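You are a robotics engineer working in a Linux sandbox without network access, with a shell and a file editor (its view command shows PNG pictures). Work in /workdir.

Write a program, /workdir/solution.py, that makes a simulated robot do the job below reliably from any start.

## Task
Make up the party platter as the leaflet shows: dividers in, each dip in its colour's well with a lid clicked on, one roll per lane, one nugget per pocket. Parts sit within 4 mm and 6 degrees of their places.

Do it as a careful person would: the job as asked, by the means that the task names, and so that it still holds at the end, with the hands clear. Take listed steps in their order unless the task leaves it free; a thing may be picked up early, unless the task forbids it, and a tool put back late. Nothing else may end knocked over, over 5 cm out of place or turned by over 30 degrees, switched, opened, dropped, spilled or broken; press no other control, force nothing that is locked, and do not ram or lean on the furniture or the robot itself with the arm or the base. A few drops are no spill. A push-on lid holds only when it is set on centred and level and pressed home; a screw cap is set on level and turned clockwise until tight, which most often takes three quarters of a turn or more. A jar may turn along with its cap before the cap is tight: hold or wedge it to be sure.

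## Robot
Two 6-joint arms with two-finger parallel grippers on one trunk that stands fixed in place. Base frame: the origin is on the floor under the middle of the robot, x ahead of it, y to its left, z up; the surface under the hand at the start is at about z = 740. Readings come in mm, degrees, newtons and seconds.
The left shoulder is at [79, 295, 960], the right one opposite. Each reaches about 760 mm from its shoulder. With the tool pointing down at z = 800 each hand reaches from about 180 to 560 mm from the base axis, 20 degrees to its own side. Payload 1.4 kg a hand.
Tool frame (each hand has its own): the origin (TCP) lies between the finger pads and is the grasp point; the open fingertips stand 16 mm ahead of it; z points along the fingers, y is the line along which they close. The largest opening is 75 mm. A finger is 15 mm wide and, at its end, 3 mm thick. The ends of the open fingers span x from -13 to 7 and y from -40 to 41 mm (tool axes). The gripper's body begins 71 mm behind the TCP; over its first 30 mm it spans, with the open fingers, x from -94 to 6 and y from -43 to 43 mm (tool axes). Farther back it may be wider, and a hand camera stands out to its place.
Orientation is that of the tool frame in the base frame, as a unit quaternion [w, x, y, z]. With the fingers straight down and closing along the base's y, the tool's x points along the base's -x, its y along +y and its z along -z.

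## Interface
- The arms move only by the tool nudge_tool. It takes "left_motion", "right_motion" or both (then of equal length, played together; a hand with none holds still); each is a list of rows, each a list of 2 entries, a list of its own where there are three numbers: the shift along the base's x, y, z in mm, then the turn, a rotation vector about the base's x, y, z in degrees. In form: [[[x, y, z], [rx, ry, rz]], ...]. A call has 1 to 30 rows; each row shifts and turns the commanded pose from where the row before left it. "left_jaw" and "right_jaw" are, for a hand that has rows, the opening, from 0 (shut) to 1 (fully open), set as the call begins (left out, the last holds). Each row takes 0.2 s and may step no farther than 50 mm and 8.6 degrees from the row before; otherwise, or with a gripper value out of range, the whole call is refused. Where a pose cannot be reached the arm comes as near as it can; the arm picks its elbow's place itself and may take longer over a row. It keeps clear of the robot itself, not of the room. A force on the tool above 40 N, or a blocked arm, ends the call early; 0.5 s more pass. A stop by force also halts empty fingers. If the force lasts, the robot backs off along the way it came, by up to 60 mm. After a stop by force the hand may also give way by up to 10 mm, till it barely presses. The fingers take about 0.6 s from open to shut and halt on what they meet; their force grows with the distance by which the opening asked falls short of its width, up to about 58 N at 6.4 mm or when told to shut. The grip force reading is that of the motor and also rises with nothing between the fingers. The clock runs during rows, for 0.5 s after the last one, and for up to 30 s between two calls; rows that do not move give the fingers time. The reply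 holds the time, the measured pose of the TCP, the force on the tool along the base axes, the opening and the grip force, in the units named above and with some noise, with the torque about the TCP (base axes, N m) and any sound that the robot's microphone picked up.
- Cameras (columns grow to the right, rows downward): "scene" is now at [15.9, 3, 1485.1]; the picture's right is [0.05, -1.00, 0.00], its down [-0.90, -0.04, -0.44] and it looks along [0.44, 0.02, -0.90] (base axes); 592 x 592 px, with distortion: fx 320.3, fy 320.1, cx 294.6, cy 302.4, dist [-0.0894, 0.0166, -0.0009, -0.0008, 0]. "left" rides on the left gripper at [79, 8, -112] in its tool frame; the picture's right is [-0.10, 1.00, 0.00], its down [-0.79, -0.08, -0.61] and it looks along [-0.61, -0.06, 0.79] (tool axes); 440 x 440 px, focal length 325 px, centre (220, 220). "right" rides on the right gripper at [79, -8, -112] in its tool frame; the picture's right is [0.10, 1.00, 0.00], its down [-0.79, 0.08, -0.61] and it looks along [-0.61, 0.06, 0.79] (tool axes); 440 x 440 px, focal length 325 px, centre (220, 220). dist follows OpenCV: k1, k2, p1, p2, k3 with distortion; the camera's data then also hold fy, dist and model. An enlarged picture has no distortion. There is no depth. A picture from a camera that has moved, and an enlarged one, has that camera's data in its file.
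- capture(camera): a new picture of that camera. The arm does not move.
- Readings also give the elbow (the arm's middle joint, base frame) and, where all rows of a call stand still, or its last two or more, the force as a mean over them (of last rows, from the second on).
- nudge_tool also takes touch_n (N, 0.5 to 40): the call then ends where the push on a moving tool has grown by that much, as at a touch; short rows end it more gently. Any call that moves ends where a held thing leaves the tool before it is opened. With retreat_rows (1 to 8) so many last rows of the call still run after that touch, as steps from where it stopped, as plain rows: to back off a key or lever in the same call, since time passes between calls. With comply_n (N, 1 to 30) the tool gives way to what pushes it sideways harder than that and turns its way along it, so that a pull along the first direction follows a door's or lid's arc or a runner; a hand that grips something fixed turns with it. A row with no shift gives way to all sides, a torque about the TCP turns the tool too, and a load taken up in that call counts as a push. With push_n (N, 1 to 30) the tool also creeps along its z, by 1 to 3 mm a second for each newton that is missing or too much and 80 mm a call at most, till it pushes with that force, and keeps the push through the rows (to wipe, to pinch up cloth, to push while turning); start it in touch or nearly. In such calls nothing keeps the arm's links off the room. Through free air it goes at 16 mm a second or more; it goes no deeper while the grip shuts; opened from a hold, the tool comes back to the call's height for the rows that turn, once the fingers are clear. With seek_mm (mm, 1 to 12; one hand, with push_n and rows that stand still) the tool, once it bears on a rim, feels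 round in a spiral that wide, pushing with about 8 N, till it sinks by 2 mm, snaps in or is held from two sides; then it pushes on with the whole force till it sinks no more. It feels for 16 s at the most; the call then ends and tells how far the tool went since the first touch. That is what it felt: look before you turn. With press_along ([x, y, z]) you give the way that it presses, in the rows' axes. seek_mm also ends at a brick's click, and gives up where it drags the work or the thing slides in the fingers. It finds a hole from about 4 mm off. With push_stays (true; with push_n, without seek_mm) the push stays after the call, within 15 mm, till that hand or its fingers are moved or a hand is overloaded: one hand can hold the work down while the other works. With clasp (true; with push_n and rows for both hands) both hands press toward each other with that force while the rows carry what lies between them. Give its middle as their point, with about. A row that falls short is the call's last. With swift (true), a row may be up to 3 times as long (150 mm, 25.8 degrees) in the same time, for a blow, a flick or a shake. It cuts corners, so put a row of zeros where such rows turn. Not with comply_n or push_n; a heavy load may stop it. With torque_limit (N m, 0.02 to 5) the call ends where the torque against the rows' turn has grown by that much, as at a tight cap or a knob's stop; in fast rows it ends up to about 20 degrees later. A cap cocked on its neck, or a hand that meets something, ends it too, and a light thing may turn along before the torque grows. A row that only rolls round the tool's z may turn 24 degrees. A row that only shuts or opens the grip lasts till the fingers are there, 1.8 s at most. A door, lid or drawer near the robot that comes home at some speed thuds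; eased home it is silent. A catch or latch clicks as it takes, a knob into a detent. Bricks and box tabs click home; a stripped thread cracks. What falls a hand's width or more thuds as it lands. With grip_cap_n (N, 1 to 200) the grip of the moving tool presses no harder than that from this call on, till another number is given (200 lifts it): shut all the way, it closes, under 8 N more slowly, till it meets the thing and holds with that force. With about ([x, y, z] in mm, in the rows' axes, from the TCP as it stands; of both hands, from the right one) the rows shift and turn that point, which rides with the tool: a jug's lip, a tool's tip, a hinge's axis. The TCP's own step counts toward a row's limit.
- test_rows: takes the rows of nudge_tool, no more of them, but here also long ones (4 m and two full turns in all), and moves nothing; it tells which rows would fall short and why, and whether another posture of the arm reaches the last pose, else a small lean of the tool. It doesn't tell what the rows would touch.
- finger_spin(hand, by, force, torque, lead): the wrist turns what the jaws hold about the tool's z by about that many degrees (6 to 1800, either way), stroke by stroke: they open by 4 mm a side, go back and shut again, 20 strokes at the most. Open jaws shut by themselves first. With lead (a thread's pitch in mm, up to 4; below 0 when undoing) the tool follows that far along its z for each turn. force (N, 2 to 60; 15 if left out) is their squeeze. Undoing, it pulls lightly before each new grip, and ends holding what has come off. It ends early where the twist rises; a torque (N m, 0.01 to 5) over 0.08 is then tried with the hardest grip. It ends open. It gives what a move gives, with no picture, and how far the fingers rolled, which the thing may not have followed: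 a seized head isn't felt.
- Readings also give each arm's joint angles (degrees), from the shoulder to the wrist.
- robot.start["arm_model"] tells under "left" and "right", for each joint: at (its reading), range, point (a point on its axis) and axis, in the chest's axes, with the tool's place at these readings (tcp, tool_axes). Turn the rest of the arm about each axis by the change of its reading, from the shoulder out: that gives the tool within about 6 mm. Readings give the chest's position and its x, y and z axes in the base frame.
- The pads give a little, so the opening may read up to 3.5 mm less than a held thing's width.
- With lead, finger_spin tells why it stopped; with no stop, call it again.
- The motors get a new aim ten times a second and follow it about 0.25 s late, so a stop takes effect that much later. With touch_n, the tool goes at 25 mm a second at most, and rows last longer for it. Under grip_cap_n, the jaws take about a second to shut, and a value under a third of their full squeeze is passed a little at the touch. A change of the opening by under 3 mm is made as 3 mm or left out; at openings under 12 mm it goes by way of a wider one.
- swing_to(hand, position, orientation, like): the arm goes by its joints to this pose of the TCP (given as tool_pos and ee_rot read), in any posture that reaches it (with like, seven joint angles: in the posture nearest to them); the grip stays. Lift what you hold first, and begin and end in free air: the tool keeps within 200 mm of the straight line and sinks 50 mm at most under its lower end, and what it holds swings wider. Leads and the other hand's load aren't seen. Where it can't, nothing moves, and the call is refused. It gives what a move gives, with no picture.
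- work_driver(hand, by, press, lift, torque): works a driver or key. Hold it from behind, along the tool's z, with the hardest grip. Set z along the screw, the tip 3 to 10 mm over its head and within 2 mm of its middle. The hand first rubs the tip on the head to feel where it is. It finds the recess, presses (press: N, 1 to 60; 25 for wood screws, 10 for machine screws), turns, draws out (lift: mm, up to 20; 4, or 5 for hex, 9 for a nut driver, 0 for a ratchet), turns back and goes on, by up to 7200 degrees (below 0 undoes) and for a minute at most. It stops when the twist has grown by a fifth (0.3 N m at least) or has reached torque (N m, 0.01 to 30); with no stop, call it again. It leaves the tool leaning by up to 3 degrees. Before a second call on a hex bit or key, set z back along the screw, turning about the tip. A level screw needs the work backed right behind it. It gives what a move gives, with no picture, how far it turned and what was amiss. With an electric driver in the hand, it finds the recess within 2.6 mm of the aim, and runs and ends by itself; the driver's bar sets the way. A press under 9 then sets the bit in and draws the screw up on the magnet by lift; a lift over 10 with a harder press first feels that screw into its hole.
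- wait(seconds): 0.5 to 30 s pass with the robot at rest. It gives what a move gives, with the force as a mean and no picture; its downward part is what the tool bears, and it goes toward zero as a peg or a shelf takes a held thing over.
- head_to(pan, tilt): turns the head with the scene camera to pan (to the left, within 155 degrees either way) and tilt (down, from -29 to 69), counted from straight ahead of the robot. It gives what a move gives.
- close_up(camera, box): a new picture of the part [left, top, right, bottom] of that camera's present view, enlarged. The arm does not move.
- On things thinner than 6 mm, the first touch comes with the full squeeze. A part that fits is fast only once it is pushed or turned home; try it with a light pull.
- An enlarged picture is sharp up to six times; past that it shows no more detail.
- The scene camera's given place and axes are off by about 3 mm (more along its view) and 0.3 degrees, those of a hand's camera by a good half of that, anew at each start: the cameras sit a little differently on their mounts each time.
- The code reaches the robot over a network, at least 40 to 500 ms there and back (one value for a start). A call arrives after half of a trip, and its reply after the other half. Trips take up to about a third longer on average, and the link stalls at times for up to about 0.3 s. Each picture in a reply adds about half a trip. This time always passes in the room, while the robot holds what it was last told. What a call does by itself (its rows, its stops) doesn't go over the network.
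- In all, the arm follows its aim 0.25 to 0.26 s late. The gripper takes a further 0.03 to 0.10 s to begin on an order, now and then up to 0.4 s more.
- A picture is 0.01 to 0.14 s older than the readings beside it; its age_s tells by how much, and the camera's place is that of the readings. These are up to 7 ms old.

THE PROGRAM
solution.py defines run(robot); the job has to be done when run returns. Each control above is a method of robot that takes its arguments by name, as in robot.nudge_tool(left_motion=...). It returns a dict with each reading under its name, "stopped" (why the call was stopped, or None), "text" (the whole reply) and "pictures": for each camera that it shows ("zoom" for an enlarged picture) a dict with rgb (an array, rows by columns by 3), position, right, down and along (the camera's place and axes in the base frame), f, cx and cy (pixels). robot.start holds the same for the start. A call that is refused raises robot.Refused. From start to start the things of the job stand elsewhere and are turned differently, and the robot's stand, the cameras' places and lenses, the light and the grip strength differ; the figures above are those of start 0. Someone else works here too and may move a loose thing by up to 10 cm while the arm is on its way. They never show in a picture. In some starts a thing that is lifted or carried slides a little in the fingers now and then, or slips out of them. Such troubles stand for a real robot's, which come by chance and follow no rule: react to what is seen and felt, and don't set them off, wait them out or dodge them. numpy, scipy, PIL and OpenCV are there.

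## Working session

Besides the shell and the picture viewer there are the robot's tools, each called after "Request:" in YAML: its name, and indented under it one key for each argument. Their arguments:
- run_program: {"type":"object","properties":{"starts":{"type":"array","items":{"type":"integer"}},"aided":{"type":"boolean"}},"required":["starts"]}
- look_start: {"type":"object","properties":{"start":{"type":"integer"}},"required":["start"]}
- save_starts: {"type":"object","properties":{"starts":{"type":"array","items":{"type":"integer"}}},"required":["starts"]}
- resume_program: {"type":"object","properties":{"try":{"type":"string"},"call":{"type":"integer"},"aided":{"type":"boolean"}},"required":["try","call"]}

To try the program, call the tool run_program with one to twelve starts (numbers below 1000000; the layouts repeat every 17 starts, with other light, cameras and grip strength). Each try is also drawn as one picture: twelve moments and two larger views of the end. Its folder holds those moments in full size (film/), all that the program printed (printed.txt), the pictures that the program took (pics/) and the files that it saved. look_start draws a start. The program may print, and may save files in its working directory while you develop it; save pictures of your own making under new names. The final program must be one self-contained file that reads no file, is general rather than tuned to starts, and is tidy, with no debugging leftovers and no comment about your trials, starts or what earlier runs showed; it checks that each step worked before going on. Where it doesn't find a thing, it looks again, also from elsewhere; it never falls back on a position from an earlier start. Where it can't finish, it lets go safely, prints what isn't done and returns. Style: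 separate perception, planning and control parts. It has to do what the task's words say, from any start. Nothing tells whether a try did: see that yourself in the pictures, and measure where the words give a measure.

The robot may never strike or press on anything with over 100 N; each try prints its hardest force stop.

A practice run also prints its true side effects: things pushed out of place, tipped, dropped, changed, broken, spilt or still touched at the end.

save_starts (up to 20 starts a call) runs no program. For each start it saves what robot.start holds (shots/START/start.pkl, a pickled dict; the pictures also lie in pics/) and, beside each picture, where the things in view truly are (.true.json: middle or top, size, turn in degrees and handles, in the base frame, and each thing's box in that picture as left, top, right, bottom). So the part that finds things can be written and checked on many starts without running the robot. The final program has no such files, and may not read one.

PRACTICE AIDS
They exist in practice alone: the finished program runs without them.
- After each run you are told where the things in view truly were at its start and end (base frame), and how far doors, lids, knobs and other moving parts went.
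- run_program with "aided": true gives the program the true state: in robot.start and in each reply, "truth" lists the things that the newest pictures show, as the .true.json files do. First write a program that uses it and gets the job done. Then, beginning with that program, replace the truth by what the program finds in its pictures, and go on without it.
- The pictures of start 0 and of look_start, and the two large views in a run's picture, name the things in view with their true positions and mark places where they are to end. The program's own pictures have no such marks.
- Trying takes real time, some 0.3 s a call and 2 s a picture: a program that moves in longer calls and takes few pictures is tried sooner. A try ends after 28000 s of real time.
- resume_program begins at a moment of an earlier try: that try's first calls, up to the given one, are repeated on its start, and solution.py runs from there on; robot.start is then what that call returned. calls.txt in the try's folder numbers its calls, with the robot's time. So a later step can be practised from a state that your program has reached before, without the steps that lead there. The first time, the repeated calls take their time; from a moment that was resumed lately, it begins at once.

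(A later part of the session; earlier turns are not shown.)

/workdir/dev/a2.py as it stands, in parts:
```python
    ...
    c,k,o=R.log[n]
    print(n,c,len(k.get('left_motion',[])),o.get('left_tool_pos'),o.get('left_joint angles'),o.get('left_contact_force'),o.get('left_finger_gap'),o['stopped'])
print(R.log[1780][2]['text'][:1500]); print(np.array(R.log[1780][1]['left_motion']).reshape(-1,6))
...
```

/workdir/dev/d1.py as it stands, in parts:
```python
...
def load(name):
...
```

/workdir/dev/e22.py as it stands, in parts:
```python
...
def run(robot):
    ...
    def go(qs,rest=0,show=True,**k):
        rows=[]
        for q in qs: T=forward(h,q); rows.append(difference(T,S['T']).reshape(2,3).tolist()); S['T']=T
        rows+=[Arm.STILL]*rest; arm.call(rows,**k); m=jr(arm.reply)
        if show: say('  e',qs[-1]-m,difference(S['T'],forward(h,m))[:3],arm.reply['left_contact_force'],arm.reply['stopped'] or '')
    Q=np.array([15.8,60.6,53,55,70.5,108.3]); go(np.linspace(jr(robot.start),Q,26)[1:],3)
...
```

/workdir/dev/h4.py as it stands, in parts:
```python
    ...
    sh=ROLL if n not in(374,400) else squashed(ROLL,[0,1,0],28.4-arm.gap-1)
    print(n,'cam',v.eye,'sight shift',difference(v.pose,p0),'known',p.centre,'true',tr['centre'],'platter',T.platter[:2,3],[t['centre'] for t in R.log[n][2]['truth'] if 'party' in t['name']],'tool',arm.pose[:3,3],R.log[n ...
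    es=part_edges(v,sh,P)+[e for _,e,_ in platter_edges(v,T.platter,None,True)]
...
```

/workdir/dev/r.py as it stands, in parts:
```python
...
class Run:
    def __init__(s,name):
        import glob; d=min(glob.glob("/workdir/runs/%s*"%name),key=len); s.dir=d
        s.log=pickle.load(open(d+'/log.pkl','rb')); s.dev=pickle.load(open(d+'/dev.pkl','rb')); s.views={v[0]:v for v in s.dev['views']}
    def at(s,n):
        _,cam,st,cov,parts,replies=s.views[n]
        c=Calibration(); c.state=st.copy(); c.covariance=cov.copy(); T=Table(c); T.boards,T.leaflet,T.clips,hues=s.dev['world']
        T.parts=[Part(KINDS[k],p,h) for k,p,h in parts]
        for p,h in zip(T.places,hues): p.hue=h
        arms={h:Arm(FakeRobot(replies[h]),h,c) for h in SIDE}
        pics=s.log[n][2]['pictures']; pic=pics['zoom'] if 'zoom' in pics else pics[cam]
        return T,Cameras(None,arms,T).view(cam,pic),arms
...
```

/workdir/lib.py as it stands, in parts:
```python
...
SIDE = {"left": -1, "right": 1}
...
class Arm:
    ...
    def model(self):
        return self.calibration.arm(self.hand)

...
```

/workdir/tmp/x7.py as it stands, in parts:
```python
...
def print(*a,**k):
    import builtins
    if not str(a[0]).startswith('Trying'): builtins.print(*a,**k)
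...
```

```bash
cd /workdir/dev && cat > t14.py <<'E'
from r import *
R=Run('044_start208')
for n in (472,473,474,483,497,498,499,505,506,507,525,526,544,545):
    nm,k,o=R.log[n]; print(n,nm,{a:(len(b) if isinstance(b,list) else b) for a,b in k.items()},o['left_tool_pos'],o['left_joint angles'],o['left_finger_gap'],o['left_finger_force'],o['left_contact_force'])
    if 'reach' in o['text']: print('   ',o['text'][:420].replace('\n',' | '))
R=Run('044_start200')
for n in (460,461,462,463):
    nm,k,o=R.log[n]; print(n,nm,{a:(len(b) if isinstance(b,list) else b) for a,b in k.items()},o['left_tool_pos'],o['left_finger_gap'],o['left_finger_force'],o['left_contact_force'])
E
python3 t14.py; cat ../src/20_robot.py ../src/70_room.py
```

```text
472 nudge_tool {'left_motion': 4} [192.2, 438.2, 782.5] [-58.4, 32.4, 0.0, 123.2, 48.2, 84.2, 32.1] 44.3 0.0 [0.2, -0.2, 1.0]
473 nudge_tool {'left_motion': 9, 'grip_cap_n': 2.5, 'left_jaw': 0.0} [191.9, 438.4, 782.4] [-58.5, 32.5, 0.0, 123.3, 48.2, 84.2, 32.1] 25.7 2.2 [-0.7, -0.1, 0.3]
474 nudge_tool {'left_motion': 12} [196.4, 437.8, 823.9] [-57.7, 25.4, 0.0, 121.4, 56.7, 83.8, 33.2] 6.8 0.0 [2.7, 3.2, -1.2]
483 nudge_tool {'left_motion': 30, 'left_jaw': 0.5866666666666667} [210.4, 423.9, 845.2] [-51.1, 11.7, 0.0, 128.2, 52.5, 85.1, 35.1] 43.9 0.0 [0.8, -0.3, 0.1]
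    t: 1094.6 | left_tool_pos: [210.4, 423.9, 845.2] | left_ee_rot: [-0.101, -0.682, 0.722, -0.057] | left_contact_force: [0.8, -0.3, 0.1] | left_ft_torque: [-0.01, 0.0, 0.05] | left_finger_gap: 43.9 | left_finger_force: 0.0 | left_joint angles: [-51.1, 11.7, 0.0, 128.2, 52.5, 85.1, 35.1] | left_elbow: [105.9, 357.2, 1217.9] | left hand out of reach, approached as far as the arm can: row 24 (row 24: the arm would meet the robot's body; sh
497 nudge_tool {'left_motion': 4} [191.8, 442.9, 780.8] [-55.1, 25.4, 0.0, 129.4, 40.8, 89.7, 35.6] 43.9 0.0 [0.4, -0.5, -0.4]
498 nudge_tool {'left_motion': 9, 'grip_cap_n': 2.5, 'left_jaw': 0.0} [191.5, 442.0, 780.1] [-55.2, 25.6, 0.0, 129.5, 40.8, 89.6, 35.7] 23.1 5.0 [-0.5, 0.1, -0.2]
499 nudge_tool {'left_motion': 12} [196.6, 442.3, 831.0] [-54.1, 17.2, 0.0, 125.7, 52.6, 89.6, 36.5] 23.1 5.4 [-0.7, 0.5, -1.8]
505 nudge_tool {'left_motion': 3} [214.5, 141.1, 787.4] [27.7, 9.3, 0.0, 147.6, 28.4, 79.9, 114.3] 23.1 5.5 [0.6, 0.8, 1.2]
506 nudge_tool {'left_motion': 3} [216.4, 142.5, 787.0] [27.1, 9.4, 0.0, 147.7, 28.1, 79.8, 114.3] 23.1 5.7 [0.1, 1.4, 0.4]
507 nudge_tool {'left_motion': 3} [216.4, 142.5, 787.0] [27.1, 9.4, 0.0, 147.7, 28.1, 79.8, 114.3] 23.1 5.1 [0.2, 1.0, 1.6]
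    t: 1141.2 | left_tool_pos: [216.4, 142.5, 787.0] | left_ee_rot: [-0.099, -0.689, 0.718, 0.013] | left_contact_force: [0.2, 1.0, 1.6] | left_ft_torque: [-0.03, 0.0, -0.31] | left_finger_gap: 23.1 | left_finger_force: 5.1 | left_joint angles: [27.1, 9.4, 0.0, 147.7, 28.1, 79.8, 114.3] | left_elbow: [116.1, 271.0, 1219.9] | left hand out of reach, approached as far as the arm can: row 1 (row 1: joint 6 at its end (1 is at the shoulder); 
525 nudge_tool {'left_motion': 5} [214.0, 141.8, 778.4] [26.4, 11.6, 0.0, 148.9, 24.9, 78.1, 114.4] 22.8 3.5 [-0.5, 0.1, 1.3]
526 nudge_tool {'left_motion': 3} [214.0, 141.8, 778.4] [26.4, 11.7, 0.0, 148.9, 24.9, 78.1, 114.4] 22.8 3.9 [-0.7, 1.0, 1.1]
    t: 1176.9 | left_tool_pos: [214.0, 141.8, 778.4] | left_ee_rot: [-0.113, -0.694, 0.711, 0.009] | left_contact_force: [-0.7, 1.0, 1.1] | left_ft_torque: [-0.01, -0.02, -0.32] | left_finger_gap: 22.8 | left_finger_force: 3.9 | left_joint angles: [26.4, 11.7, 0.0, 148.9, 24.9, 78.1, 114.4] | left_elbow: [125.8, 267.0, 1219.0] | left hand out of reach, approached as far as the arm can: row 1 (row 1: joint 6 at its end (1 is at the shoulde
544 nudge_tool {'left_motion': 3} [215.8, 141.2, 775.5] [25.2, 12.4, 0.0, 149.8, 22.2, 76.8, 113.2] 22.5 2.2 [0.8, -0.5, 2.9]
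545 nudge_tool {'left_motion': 3} [215.9, 141.0, 775.0] [25.3, 12.5, 0.0, 149.9, 21.9, 76.8, 113.2] 22.6 2.1 [-0.4, 1.3, 3.9]
460 nudge_tool {'left_motion': 9, 'grip_cap_n': 2.5, 'left_jaw': 0.0} [557.7, 512.4, 763.6] 25.3 1.8 [-0.9, -1.3, -0.3]
461 nudge_tool {'left_motion': 14} [545.3, 506.1, 821.4] 25.1 1.2 [2.4, 1.2, -1.0]
462 nudge_tool {'left_motion': 30} [436.7, 211.9, 850.6] 25.3 2.7 [3.1, 1.5, 1.0]
463 nudge_tool {'left_motion': 19} [368.5, 175.2, 840.0] 7.6 0.1 [-4.6, 1.4, -0.3]
# ======================================================================================
# The robot's build
# ======================================================================================

SIDE = {"left": -1, "right": 1}
JOINT_LOW = np.array([-148.0, -88, 32, -87, 4, -116])
JOINT_HIGH = np.array([173.0, 118, 170, 87, 176, 116])
UPPER_ARM, FOREARM, WRIST_LINK = 264.0, np.array([-60.0, 0, 245]), 74.0
WRIST_TO_TCP = np.array([44.0, 0, 166.25])
FULL_GAP = 75.0
FINGER_TIP = 16.0
PAD_GIVE = 1.0
JAW_STEP = 3.0                 # the least by which the opening changes

# A finger as the hand's camera sees it; y counts outward from the pad.
FINGER_OUTLINE = np.array([[5.5, 0.6, 15.6], [8.8, 1.7, 11.3], [8.5, 4.4, -4.6], [8.3, 12.8, -29.7],
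                           [9.4, 22, -53], [8.2, 24, -64.8], [-60, 3, -70], [-41.2, 2, -25.2],
                           [-15.5, 0.7, 2.4], [-6.8, 0.8, 14]])
PLATE_LOW, PLATE_HIGH = np.array([-110.0, -430, 796]), np.array([160.0, 430, 857])   # the arms stand on it


def shoulder(hand):
    return np.array([60.0, -300.0 * SIDE[hand], 960.0])


def pointing(yaw=0.0, tilt=0.0, lean=0.0):
    """Fingers down, tilted away from the camera's side and leaning along the closing line."""
    return rz(yaw) @ rx(lean) @ ry(180 - tilt)


def camera_mount(hand):
    s = -SIDE[hand]
    axes = np.array([[-0.0975 * s, 0.9952, 0], [-0.7872, -0.077 * s, -0.6119], [-0.609, -0.0598 * s, 0.7909]])
    return frame([79, 7.7 * s, -112.5], rot(rotvec(axes.T)))


def chain(hand, q):
    """The joints' origins from the shoulder to the wrist, and the tool's pose."""
    s, q = SIDE[hand], np.moveaxis(q, -1, 0)
    R = rz(s * q[0])
    points = [shoulder(hand) + R @ [20, 0, 0]]
    for angle, link in zip(q[1:4], (UPPER_ARM * UP, FOREARM, WRIST_LINK * UP)):
        R = R @ ry(angle)
        points.append(points[-1] + R @ link)
    R = R @ rx(s * (q[4] - 90)) @ rz(s * q[5])
    return np.array(points), frame(points[-1] + R @ WRIST_TO_TCP, R)


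def forward(hand, q):
    return chain(hand, q)[1]


def solve_joints(hand, T):
    """Joint angles for one tool pose or a stack of them; NaN where the arm is too short."""
    s = SIDE[hand]
    R = T[..., :3, :3]
    w = T[..., :3, 3] - R @ WRIST_TO_TCP - shoulder(hand)
    azimuth = np.arctan2(w[..., 1], w[..., 0])
    c, n = np.cos(azimuth)[..., None], np.sin(azimuth)[..., None]
    ahead, across = c * R[..., 0, :] + n * R[..., 1, :], c * R[..., 1, :] - n * R[..., 0, :]
    pitch = np.arctan2(ahead[..., 2], R[..., 2, 2]) % (2 * np.pi)
    r = np.hypot(w[..., 0], w[..., 1]) - 20 - WRIST_LINK * np.sin(pitch)
    z = w[..., 2] - WRIST_LINK * np.cos(pitch)
    length = norm(FOREARM)
    cosine = (r * r + z * z - UPPER_ARM ** 2 - length ** 2) / (2 * UPPER_ARM * length)
    bend = np.arccos(np.where(abs(cosine) <= 1, cosine, np.nan))
    q2 = np.arctan2(r, z) - np.arctan2(length * np.sin(bend), UPPER_ARM + length * np.cos(bend))
    q3 = bend + np.arctan2(-FOREARM[0], FOREARM[2])
    q5 = np.pi / 2 - s * np.arcsin(np.clip(across[..., 2], -1, 1))
    q6 = s * np.arctan2(across[..., 0], across[..., 1])
    return np.stack([s * azimuth, q2, q3, pitch - q2 - q3, q5, q6], -1) / DEG


def droop(hand, q):
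    """How far the hand's weight bends each joint beyond its reading."""
    points, tool = chain(hand, q)
    weight_at = points[-1] + tool[:3, :3] @ [5, 0, 55]
    levers = (weight_at - points[:3]) @ rz(SIDE[hand] * q[0])[:, 0]
    return np.r_[0, levers * [0.0017, -0.0023, 0.0097] + [-0.14, 0.89, -0.17], 0, 0]


class ArmModel:
    """Links an arm's readings to its true pose, given its twelve errors.

    These are an offset on each joint, a shift of the arm as a whole and a shift of its camera.
    The readings are trimmed so that the joints' offsets do not move the tool straight ahead of
    the shoulder.
    """
    DOUBT = [0.3] * 3 + [2.1] * 3 + [0.7] * 3 + [1.4] * 3

    def __init__(self, hand, errors):
        self.hand, self.offsets = hand, errors[:6]
        ahead = frame(shoulder(hand) + [340, 0, -160], pointing())
        trim = ahead[:3, 3] - forward(hand, solve_joints(hand, ahead) + self.offsets)[:3, 3]
        root = shoulder(hand) + trim + errors[6:9] + [0.1, 0.5 * SIDE[hand], -2.9]
        self.base = frame(root, ry(-1.0)) @ frame(-shoulder(hand))
        self.mount = shifted(camera_mount(hand), errors[9:])

    def true_pose(self, read):
        q = read + self.offsets
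        return self.base @ forward(self.hand, q + droop(self.hand, q))

    def rough_pose(self, q):
        return self.base @ forward(self.hand, q + self.offsets)

    def rough_joints(self, true):
        """The readings at a true pose, but for the droop."""
        return solve_joints(self.hand, inverse(self.base) @ true) - self.offsets

    def joints(self, true):
        q = self.rough_joints(true)
        if np.isnan(q).any():
            return q
        bent = q + self.offsets
        return q - droop(self.hand, bent - droop(self.hand, bent))


# ======================================================================================
# Planning: where a hand fits
# ======================================================================================

CARRY_HEIGHT = TABLE + 60      # above everything that lies on the table
HALF_TABLE = 640.0             # the hands stay within this much to either side of the middle between the boards


def finger_points(shut, opened):
    """Points on both fingers, from the pads at one opening to the backs at a wider one."""
    points = []
    for z in (16, 13, 9, 4, -2, -9, -17, -26, -38, -52, -66):
        back = np.interp(z, (-70, -25, 2, 14, 16), (-70, -42, -16, -7, -4))
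        front = np.interp(z, (11, 16), (8, 5))
        thickness = np.interp(z, (-66, -53, -30, -5, 11, 16), (24, 22, 13, 4.6, 3, 2))
        xs = np.linspace(back, front, 5)
        points += [(x, side * y, z) for x in xs for side in (-1, 1) for y in (shut / 2 + 1, opened / 2 + thickness)]
    return np.array(points)


CAMERA_POINTS = np.vstack([lathe((15, -21), (26, -5), (24, 12)), [(0, 0, -26)]])[:, ::-1] * [-1, 1, 1] + [86, 0, -129]
BODY_POINTS = np.vstack([surface((-98, -52, -104), (10, 52, -68), 14), CAMERA_POINTS,
                         lathe((38, -125), (55, -150), (75, -175), (70, -220)) - [WRIST_TO_TCP[0], 0, 0]])


def hand_points(shut, opened):
    return np.vstack([finger_points(shut, opened), BODY_POINTS])


def guarded_points(gap):
    """The edges of the boxes around a hand that the robot keeps clear of its own body."""
    boxes = [((-9, 7), gap / 2 + 3.3, (-20, 16)), ((-52, 6.5), gap / 2 + 13.8, (-51, -22)),
             ((-85, 6), gap / 2 + 24, (-68, -51)), ((-94, 6), 43, (-101, -71))]
    edges = [combinations(xs, (-y, y), np.linspace(*zs, 7)).T for xs, y, zs in boxes]
    return np.vstack(edges + [CAMERA_POINTS])


def strain(model, tools, gap):
    """How awkward some tool poses are for an arm; infinite where it cannot take them."""
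    q = model.rough_joints(tools)
    slack = np.nan_to_num(np.minimum(q - JOINT_LOW, JOINT_HIGH - q), nan=-1)
    stretch = 6 * ramp(np.nan_to_num(q[..., 2]), 62, JOINT_LOW[2]) ** 2
    cost = np.where(slack.min(-1) > 0, (ramp(slack, 14, 0) ** 2).sum(-1) + stretch, np.inf)
    near = np.isfinite(cost) & (tools[..., 0, 3] < PLATE_HIGH[0] + 200)
    points = apply(forward(model.hand, q[near]), guarded_points(gap))
    from_plate = np.linalg.norm(np.maximum(np.maximum(PLATE_LOW - points, points - PLATE_HIGH), 0), axis=-1)
    from_arm = np.linalg.norm((points - shoulder(model.hand))[..., :2], axis=-1) - 62
    room = np.minimum(from_plate, from_arm).min(-1, initial=np.inf)
    cost[near] += np.where(room > 7.5, ramp(room, 20, 7.5) ** 2, np.inf)
    return cost


class Room:
    """A map of how high things reach, in cells of one mm."""
    LOW, HIGH = np.array([60, -760]), np.array([1000, 760])

    def __init__(self, table, without=None):
        self.cells = np.full(self.HIGH - self.LOW, TABLE, np.float32)
        self.widened = {}
        for board in table.boards:
            self.add(apply(board, box((*-BOARD_HALF, 0), (*BOARD_HALF, BOARD))))
        middle = np.mean([board[1, 3] for board in table.boards])
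        for side in (-1, 1):
            self.fence(middle + side * HALF_TABLE, side)
        for clip in table.clips:
            self.add(apply(clip, CLIP_RAIL))
        self.add_relief(table.platter, block([*PLATTER_HALF, 0]), platter_relief)
        self.add_relief(table.leaflet, LEAFLET, lambda points: np.interp(points[..., 0], *LEAFLET[:3, ::2].T, 0, 0)
                        * (abs(points[..., 1]) < LEAFLET[:, 1].max()))
        for part in table.parts:
            if part is not without:
                self.add(part.corners)

    def window(self, points):
        low, high = (np.clip(v[:2], self.LOW, self.HIGH).astype(int) for v in (points.min(0) - 2, points.max(0) + 3))
        (a, b), (c, d) = low - self.LOW, high - self.LOW
        return self.cells[a:c, b:d], low, high

    def add(self, corners):
        cells, low, _ = self.window(corners)
        if cells.size:
            body = np.zeros(cells.shape, np.float32)
            outline = cv2.convexHull((corners[:, 1::-1] - low[::-1]).astype(np.float32))[:, 0]
            fill(body, outline, float(corners[:, 2].max()))
            np.maximum(cells, body, out=cells)

    def fence(self, y, side):
        """Bars everything to one side of a line."""
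        self.cells[:, (np.arange(self.LOW[1], self.HIGH[1]) - y) * side > 0] = 2 * TABLE

    def add_relief(self, pose, corners, relief):
        cells, low, high = self.window(apply(pose, corners))
        points = apply(inverse(pose), ground_grid(low + 0.5, high, TABLE, 1))
        np.maximum(cells, TABLE + relief(points).astype(np.float32), out=cells)

    def height(self, points, margin):
        """The highest thing within a margin of each point."""
        if margin not in self.widened:
            disc = cv2.getStructuringElement(cv2.MORPH_ELLIPSE if margin < 6 else cv2.MORPH_RECT, (2 * margin + 1,) * 2)
            self.widened[margin] = cv2.dilate(self.cells, disc)
        at = (np.clip(points[..., :2], self.LOW, self.HIGH - 1) - self.LOW).astype(int)
        return self.widened[margin][at[..., 0], at[..., 1]]

    def clearance(self, poses, points, margin):
        """How far a body stays above everything, at each of some poses."""
        points = apply(poses, points)
        return (points[..., 2] - self.height(points, margin)).min(-1)


def way_out(tool):
    """The line along which open fingers come and go: upward, clear of the plate, and along their pads."""
    closing = tool[..., :3, 1]
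    wish = UP + [0.6, 0, 0] * ramp(apply(tool, [[0, 0, FINGER_TIP]])[..., 0] - PLATE_HIGH[0], 45, 20)
    return unit(wish - closing * (closing * wish).sum(-1, keepdims=True))


def hovering(tool, foot):
    """The pose on the way out at which a part's foot has risen to the carrying height."""
    way = way_out(tool)
    return shifted(tool, way * np.maximum(CARRY_HEIGHT - foot, 30) / way[..., 2:])


def route(model, room, start, end, points, gap):
    """Joint angles that lead from one posture to another with the hand's points in free air."""
    ends = model.rough_pose(np.array([start, end]))
    count = int(max(norm(difference(*ends)[:3]) / 22, abs(end - start).max() / 5)) + 3
    t = np.linspace(0, 1, count)[:, None]
    direct = model.rough_pose(start + (end - start) * t)
    lowest = apply(direct, points)[..., 2].min(1, keepdims=True)
    floor, bulge = min(lowest[0, 0], lowest[-1, 0]), np.minimum(1.4 * np.sin(np.pi * t), 1)
    inward = (shoulder(model.hand) + [290, 0, 0] - direct[:, :3, 3]) * [1, 1, 0]
    for rise, pull in ((0, 0), (0, 0.15), (35, 0), (35, 0.3), (90, 0), (90, 0.4), (90, 0.8), (160, 0.8)):
        tools = shifted(direct, UP * np.maximum(floor + rise * bulge - lowest, 0) + pull * bulge * inward)
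        if np.isfinite(strain(model, tools[1:-1], gap)).all():
            clearance = room.clearance(tools, points, 12)
            if clearance.min() >= min(6, clearance[0], clearance[-1]):
                return model.rough_joints(tools)[1:]
    return None


def lookout(model, room, target, yaw, tilt=0.0, distance=280.0):
    """A tool pose, as near to the wish as may be, from which the hand's camera sees a point past the fingers."""
    turn, nod, lean, farther = combinations(range(-60, 61, 10), range(-40, 31, 10), (-20, 0, 20), (-0.25, 0, 0.25, 0.5))
    R = pointing(yaw + turn, tilt + nod, lean)
    ahead = model.mount[:3, 3] + np.outer(distance * (1 + farther), model.mount[:3, :3] @ [0, -0.17, 1])
    tools = frame(target - (R @ ahead[..., None])[..., 0], R)
    cost = (turn / 30) ** 2 + (nod / 25) ** 2 + (lean / 20) ** 2 + (farther / 0.25) ** 2 + 2 * strain(model, tools, FULL_GAP)
    points = hand_points(FULL_GAP, FULL_GAP)
    cost[(room.clearance(tools, points, 25) < 20) | (apply(tools, points)[..., 2].min(1) < CARRY_HEIGHT)] = np.inf
    return tools[cost.argmin()] if np.isfinite(cost.min()) else None
```

```bash
cd /workdir/dev && cat > t14.py <<'E'
from r import *
import glob
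R=Run('044_start208')
print([j['range'] for j in R.log[0][2]['arm_model']['left']['joints']] if 'joints' in R.log[0][2]['arm_model']['left'] else R.log[0][2]['arm_model']['left'])
for n in (483,507,526):
    t=R.log[n][2]['text']; print(n,t[t.index('out of reach'):][:700])
for d in sorted(glob.glob('/workdir/runs/044*')+glob.glob('/workdir/runs/039*')):
    try: L=pickle.load(open(d+'/log.pkl','rb'))
    except Exception: continue
    q=np.array([[o['left_joint angles'][-1],o['right_joint angles'][-1]] for _,_,o in L if 'left_joint angles' in o]); print(d[-12:],q.min(0),q.max(0),sum('out of reach' in o.get('text','') for _,_,o in L))
E
python3 t14.py; ls
```

```text
{'at': [13.8, 10.5, 0.0, 98.45, 72.2, 89.59, 13.75], 'range': [[-148.0, 173.0], [-88.0, 118.0], [0.0, 0.0], [2.0, 175.0], [-88.0, 88.0], [2.0, 178.0], [-118.0, 118.0]], 'point': [[60.0, 300.0, -40.9], [79.4, 295.2, 0.0], [79.4, 295.2, 0.0], [126.1, 283.7, 259.6], [370.1, 223.8, 236.8], [407.0, 214.8, 162.0], [367.9, 224.1, 127.5]], 'axis': [[0.0, 0.0, -1.0], [0.2385, 0.9711, 0.0], [0.0, 0.0, 0.0], [0.2385, 0.9711, 0.0], [0.2385, 0.9711, 0.0], [0.971, -0.2384, -0.0201], [0.0212, 0.0021, 0.9998]], 'slides': [False, False, False, False, False, False, False], 'tcp': [321.1, 223.9, -2.6], 'tool_axes': [[-0.9998, 0.0008, 0.0212], [0.0007, 1.0, -0.0021], [-0.0212, -0.0021, -0.9998]]}
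483 out of reach, approached as far as the arm can: row 24 (row 24: the arm would meet the robot's body; short by 28.0 mm and 3.0 degrees)
right_tool_pos: [267.7, -460.9, 1045.8]
right_ee_rot: [0.158, 0.321, 0.932, -0.055]
right_contact_force: [0.4, 0.7, 0.0]
right_ft_torque: [0.02, 0.01, 0.02]
right_finger_gap: 65.6
right_finger_force: 0.0
right_joint angles: [-37.8, -8.5, 0.0, 97.1, 72.0, 90.1, 0.2]
right_elbow: [44.9, -288.1, 1221.0]
left joints allow a turn about the tool's z of: [160.0, -80.0]
chest position: [0.0, 0.1, 960.0]
chest axes: [[1.0, 0.0, 0.0], [0.0, 1.0, 0.0], [0.0, 0.0, 1.0]]
head pan, tilt: [4.1, 59.4]
507 out of reach, approached as far as the arm can: row 1 (row 1: joint 6 at its end (1 is at the shoulder); short by 4.0 mm and 1.0 degrees)
right_tool_pos: [267.7, -460.9, 1045.8]
right_ee_rot: [0.158, 0.321, 0.932, -0.055]
right_contact_force: [0.1, -0.2, -0.3]
right_ft_torque: [0.05, 0.04, 0.01]
right_finger_gap: 65.6
right_finger_force: 0.1
right_joint angles: [-37.8, -8.5, 0.0, 97.1, 72.0, 90.1, 0.2]
right_elbow: [44.9, -288.1, 1221.0]
left joints allow a turn about the tool's z of: [200.0, 0.0]
chest position: [0.0, 0.1, 960.0]
chest axes: [[1.0, 0.0, 0.0], [0.0, 1.0, 0.0], [0.0, 0.0, 1.0]]
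head pan, tilt: [4.1, 59.4]
526 out of reach, approached as far as the arm can: row 1 (row 1: joint 6 at its end (1 is at the shoulder); short by 4.0 mm and 1.0 degrees)
right_tool_pos: [267.7, -460.9, 1045.8]
right_ee_rot: [0.158, 0.32, 0.932, -0.055]
right_contact_force: [0.0, 0.7, -1.4]
right_ft_torque: [-0.01, -0.01, 0.05]
right_finger_gap: 65.6
right_finger_force: 0.0
right_joint angles: [-37.8, -8.5, 0.0, 97.1, 72.1, 90.1, 0.2]
right_elbow: [44.9, -288.1, 1221.0]
left joints allow a turn about the tool's z of: [200.0, 0.0]
chest position: [0.0, 0.1, 960.0]
chest axes: [[1.0, 0.0, 0.0], [0.0, 1.0, 0.0], [0.0, 0.0, 1.0]]
head pan, tilt: [4.1, 59.4]
039_start146 [-116.9  -97.4] [ 104.7  110.1] 0
039_start153 [-115.5  -57.7] [ 100.2   95.2] 0
039_start155 [-111.6 -106.1] [ 106.1   97.8] 1
039_start156 [-111.9  -56.5] [ 102.6  112.7] 0
039_start158 [-107.5 -101.8] [ 109.3  104.0] 0
039_start160 [-113.6  -68.7] [ 112.0  111.5] 0
039_start161 [-109.4 -107.5] [ 103.0  106.5] 0
039_start162 [-114.5 -112.1] [ 109.2   93.9] 0
039_start163 [-111.1  -97.4] [ 105.7  108.8] 0
039_start165 [-114.2  -80.1] [ 111.9  112.4] 0
044_start200 [-100.6  -61.4] [ 111.0   94.1] 0
044_start201 [-110.2  -90.1] [ 108.0  107.5] 0
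044_start202 [-96.1 -87.6] [ 113.6  108.7] 0
044_start203 [-107.8  -63.4] [  98.1  106.1] 0
044_start204 [-115.6  -81.1] [ 102.7   99.0] 0
044_start205 [-116.2  -97.9] [ 109.9   97.7] 0
044_start206 [-110.7  -62.4] [ 97.6  97.9] 0
044_start207 [-108.8  -56.0] [ 106.9  113.1] 0
044_start208 [-113.2  -62.7] [ 114.4   94.8] 3
a1.py
a2.py
a3.py
a4.py
a5.py
a6.py
a7.py
a8.py
c1.py
c2.py
c3.py
c4.py
c5.py
c6.py
c7.py
c8.py
d1.py
d2.py
d3.py
d4.py
d5.py
data.py
dbg.py
ds.py
e.py
e1.py
e2.py
e20.py
e21.py
e22.py
e23.py
e3.py
e4.py
ed.py
f1.py
f2.py
f3.py
f4.py
f5.py
f6.py
f7.py
f8.py
g1.py
g2.py
h1.py
h2.py
h3.py
h4.py
h5.py
kin.py
l.py
mk.py
mont.py
n1.py
n10.py
n2.py
n3.py
n4.py
n5.py
n6.py
n7.py
n8.py
n9.py
p1.py
p2.py
p3.py
p4.py
p5.py
p6.py
p7.py
p8.py
p9.py
r.py
s.sh
slips.py
slips2.py
st.py
t1.py
t10.py
t11.py
t12.py
t13.py
t14.py
t2.py
t3.py
t4.py
t5.py
t6.py
t7.py
t8.py
t9.py
trace.py
trk.py
u.sh
v.py
v1.py
v2.py
vis.py
w.py
w2.py
x0.py
x1.py
x10.py
x11.py
x12.py
x2.py
x3.py
x3a.py
x3b.py
x3c.py
x4.py
x5.py
x6.py
x7.py
x8.py
x9.py
y1.py
y10.py
y11.py
y2.py
y3.py
y4.py
y5.py
y6.py
y7.py
y8.py
y9.py
```

```bash
cd /workdir/dev && cat > t14.py <<'E'
from r import *
import glob
for d in sorted(glob.glob('/workdir/runs/044*')+glob.glob('/workdir/runs/03[89]*')):
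    try: R=Run(d.split('/')[-1])
    except Exception: continue
    L=R.log; T,v,a=R.at(max(R.views))
    out=[]
    for h in SIDE:
        q=np.array([np.delete(o[h+'_joint angles'],2) for _,_,o in L if h+'_joint angles' in o]); off=a[h].model.offsets
        t=q+off; out.append('%s off%s q4 %.0f..%.0f q5 %.0f..%.0f q6 %.1f..%.1f'%(h[0],off[3:],t[:,3].min(),t[:,3].max(),t[:,4].min(),t[:,4].max(),t[:,5].min(),t[:,5].max()))
    print(d[-12:],*out)
E
python3 t14.py
```

```text
038_start144 l off[ 3.9  0.3  0.9] q4 -6..76 q5 60..116 q6 -114.0..108.8 r off[ 1.7 -0.3 -1.4] q4 8..76 q5 75..105 q6 -106.9..105.2
/038_start85 l off[ 0.8 -1.1  0.8] q4 -34..88 q5 60..116 q6 -114.9..113.0 r off[-0.4 -1.9 -2.8] q4 10..74 q5 76..102 q6 -86.2..92.3
/038_start86 l off[-2.1  2.6 -0.3] q4 -7..78 q5 60..125 q6 -117.0..109.3 r off[ 1.5 -1.3  5.3] q4 -9..75 q5 70..110 q6 -87.4..110.3
/038_start87 l off[-0.1  1.6  0.2] q4 -7..78 q5 47..120 q6 -105.1..97.2 r off[ 2.9  1.5  0.2] q4 14..79 q5 79..101 q6 -58.4..98.0
/038_start89 l off[-3.6 -0.7  5.0] q4 20..79 q5 60..114 q6 -108.9..118.5 r off[-1.7  0.6  0.9] q4 15..81 q5 62..102 q6 -82.9..95.7
/038_start90 l off[-1.0  0.3  0.6] q4 1..85 q5 60..114 q6 -104.8..107.1 r off[ 2.5 -1.1 -5.1] q4 14..83 q5 77..101 q6 -91.3..98.8
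/038_start91 l off[ 0.3  0.1 -0.5] q4 3..88 q5 60..122 q6 -106.3..108.1 r off[-1.8 -0.6  3.0] q4 14..75 q5 73..102 q6 -98.7..97.3
/038_start94 l off[ 1.3  0.5  2.2] q4 -31..76 q5 37..126 q6 -112.5..112.1 r off[-2.5 -0.0 -0.1] q4 -21..72 q5 64..110 q6 -94.1..100.3
/038_start95 l off[-2.2 -2.0 -0.8] q4 -6..78 q5 51..119 q6 -101.8..107.3 r off[-0.4  1.5 -0.8] q4 -8..72 q5 62..111 q6 -100.7..107.8
/038_start98 l off[-2.3  2.1  3.6] q4 23..75 q5 60..115 q6 -97.0..114.1 r off[ 0.8  0.9  2.6] q4 1..77 q5 74..120 q6 -58.8..119.1
/038_start99 l off[ 2.2 -1.8 -0.7] q4 16..90 q5 60..109 q6 -110.7..107.0 r off[ 1.0  0.5  2.3] q4 -9..78 q5 65..114 q6 -87.3..103.5
039_start146 l off[-2.3 -2.0 -0.8] q4 3..77 q5 39..130 q6 -117.7..103.9 r off[-0.5  1.5 -0.7] q4 -7..72 q5 62..113 q6 -98.1..109.4
039_start153 l off[ 1.0 -1.2  0.6] q4 -34..86 q5 60..114 q6 -114.9..100.8 r off[-0.5 -2.0 -2.8] q4 11..85 q5 77..101 q6 -60.5..92.4
039_start155 l off[-0.5  1.4  0.1] q4 1..82 q5 60..115 q6 -111.5..106.2 r off[ 3.3  1.6 -0.1] q4 12..88 q5 64..104 q6 -106.2..97.7
039_start156 l off[ 0.8 -0.1 -3.0] q4 21..85 q5 61..115 q6 -114.9..99.6 r off[ 4.2  0.4 -3.8] q4 3..88 q5 70..100 q6 -60.3..108.9
039_start158 l off[-0.9  0.1  0.5] q4 0..86 q5 60..116 q6 -107.0..109.8 r off[ 2.6 -1.0 -5.1] q4 14..76 q5 76..102 q6 -106.9..98.9
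039_start160 l off[-0.7  2.2 -3.5] q4 -3..84 q5 53..124 q6 -117.1..108.5 r off[ 4.5  0.8  0.9] q4 -19..80 q5 74..110 q6 -67.8..112.4
039_start161 l off[ 4.0  0.3  1.0] q4 -6..77 q5 60..116 q6 -108.4..104.0 r off[ 1.9 -0.2 -1.3] q4 9..76 q5 75..104 q6 -108.8..105.2
039_start162 l off[ 1.3  0.4  2.1] q4 -30..86 q5 39..125 q6 -112.4..111.3 r off[-2.6  0.0 -0.0] q4 -20..73 q5 63..109 q6 -112.1..93.9
039_start163 l off[-1.9 -2.1 -0.7] q4 6..83 q5 40..130 q6 -111.8..105.0 r off[-0.6  1.5 -0.8] q4 -15..77 q5 59..111 q6 -98.2..108.0
039_start165 l off[-1.0  1.5 -0.5] q4 18..73 q5 60..120 q6 -114.7..111.4 r off[ 2.0 -0.3  2.0] q4 -4..78 q5 75..108 q6 -78.1..114.4
044_start200 l off[-2.1  2.0  3.8] q4 24..74 q5 48..120 q6 -96.8..114.8 r off[ 1.1  1.0  2.4] q4 -2..77 q5 77..104 q6 -59.0..96.5
044_start201 l off[ 2.1 -2.0 -0.8] q4 15..88 q5 60..120 q6 -111.0..107.2 r off[ 1.4  0.5  2.3] q4 -18..79 q5 70..119 q6 -87.8..109.8
044_start202 l off[ 0.2 -1.9  0.3] q4 9..79 q5 60..127 q6 -95.8..113.9 r off[ 3.3 -2.1  2.6] q4 -22..77 q5 65..106 q6 -85.0..111.3
044_start203 l off[-2.2 -1.3 -0.7] q4 18..84 q5 49..122 q6 -108.5..97.4 r off[-1.7  0.0  3.8] q4 13..80 q5 75..100 q6 -59.6..109.9
044_start204 l off[ 0.9 -1.1  0.5] q4 17..82 q5 60..126 q6 -115.1..103.2 r off[-0.3 -1.8 -2.8] q4 9..77 q5 81..103 q6 -83.9..96.2
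044_start205 l off[-2.1  2.5 -0.2] q4 -42..76 q5 60..125 q6 -116.4..109.7 r off[ 1.4 -1.4  5.4] q4 -8..83 q5 70..110 q6 -92.5..103.1
044_start206 l off[-0.4  1.5  0.1] q4 -1..77 q5 60..114 q6 -110.6..97.7 r off[ 3.2  1.5  0.2] q4 15..80 q5 79..101 q6 -62.2..98.1
044_start207 l off[ 1.0 -0.3 -2.8] q4 21..81 q5 61..115 q6 -111.6..104.1 r off[ 4.4  0.2 -3.7] q4 -1..89 q5 70..108 q6 -59.7..109.4
044_start208 l off[-3.7 -0.7  4.7] q4 5..72 q5 60..114 q6 -108.5..119.1 r off[-2.0  0.4  1.3] q4 15..71 q5 81..105 q6 -61.4..96.1
```

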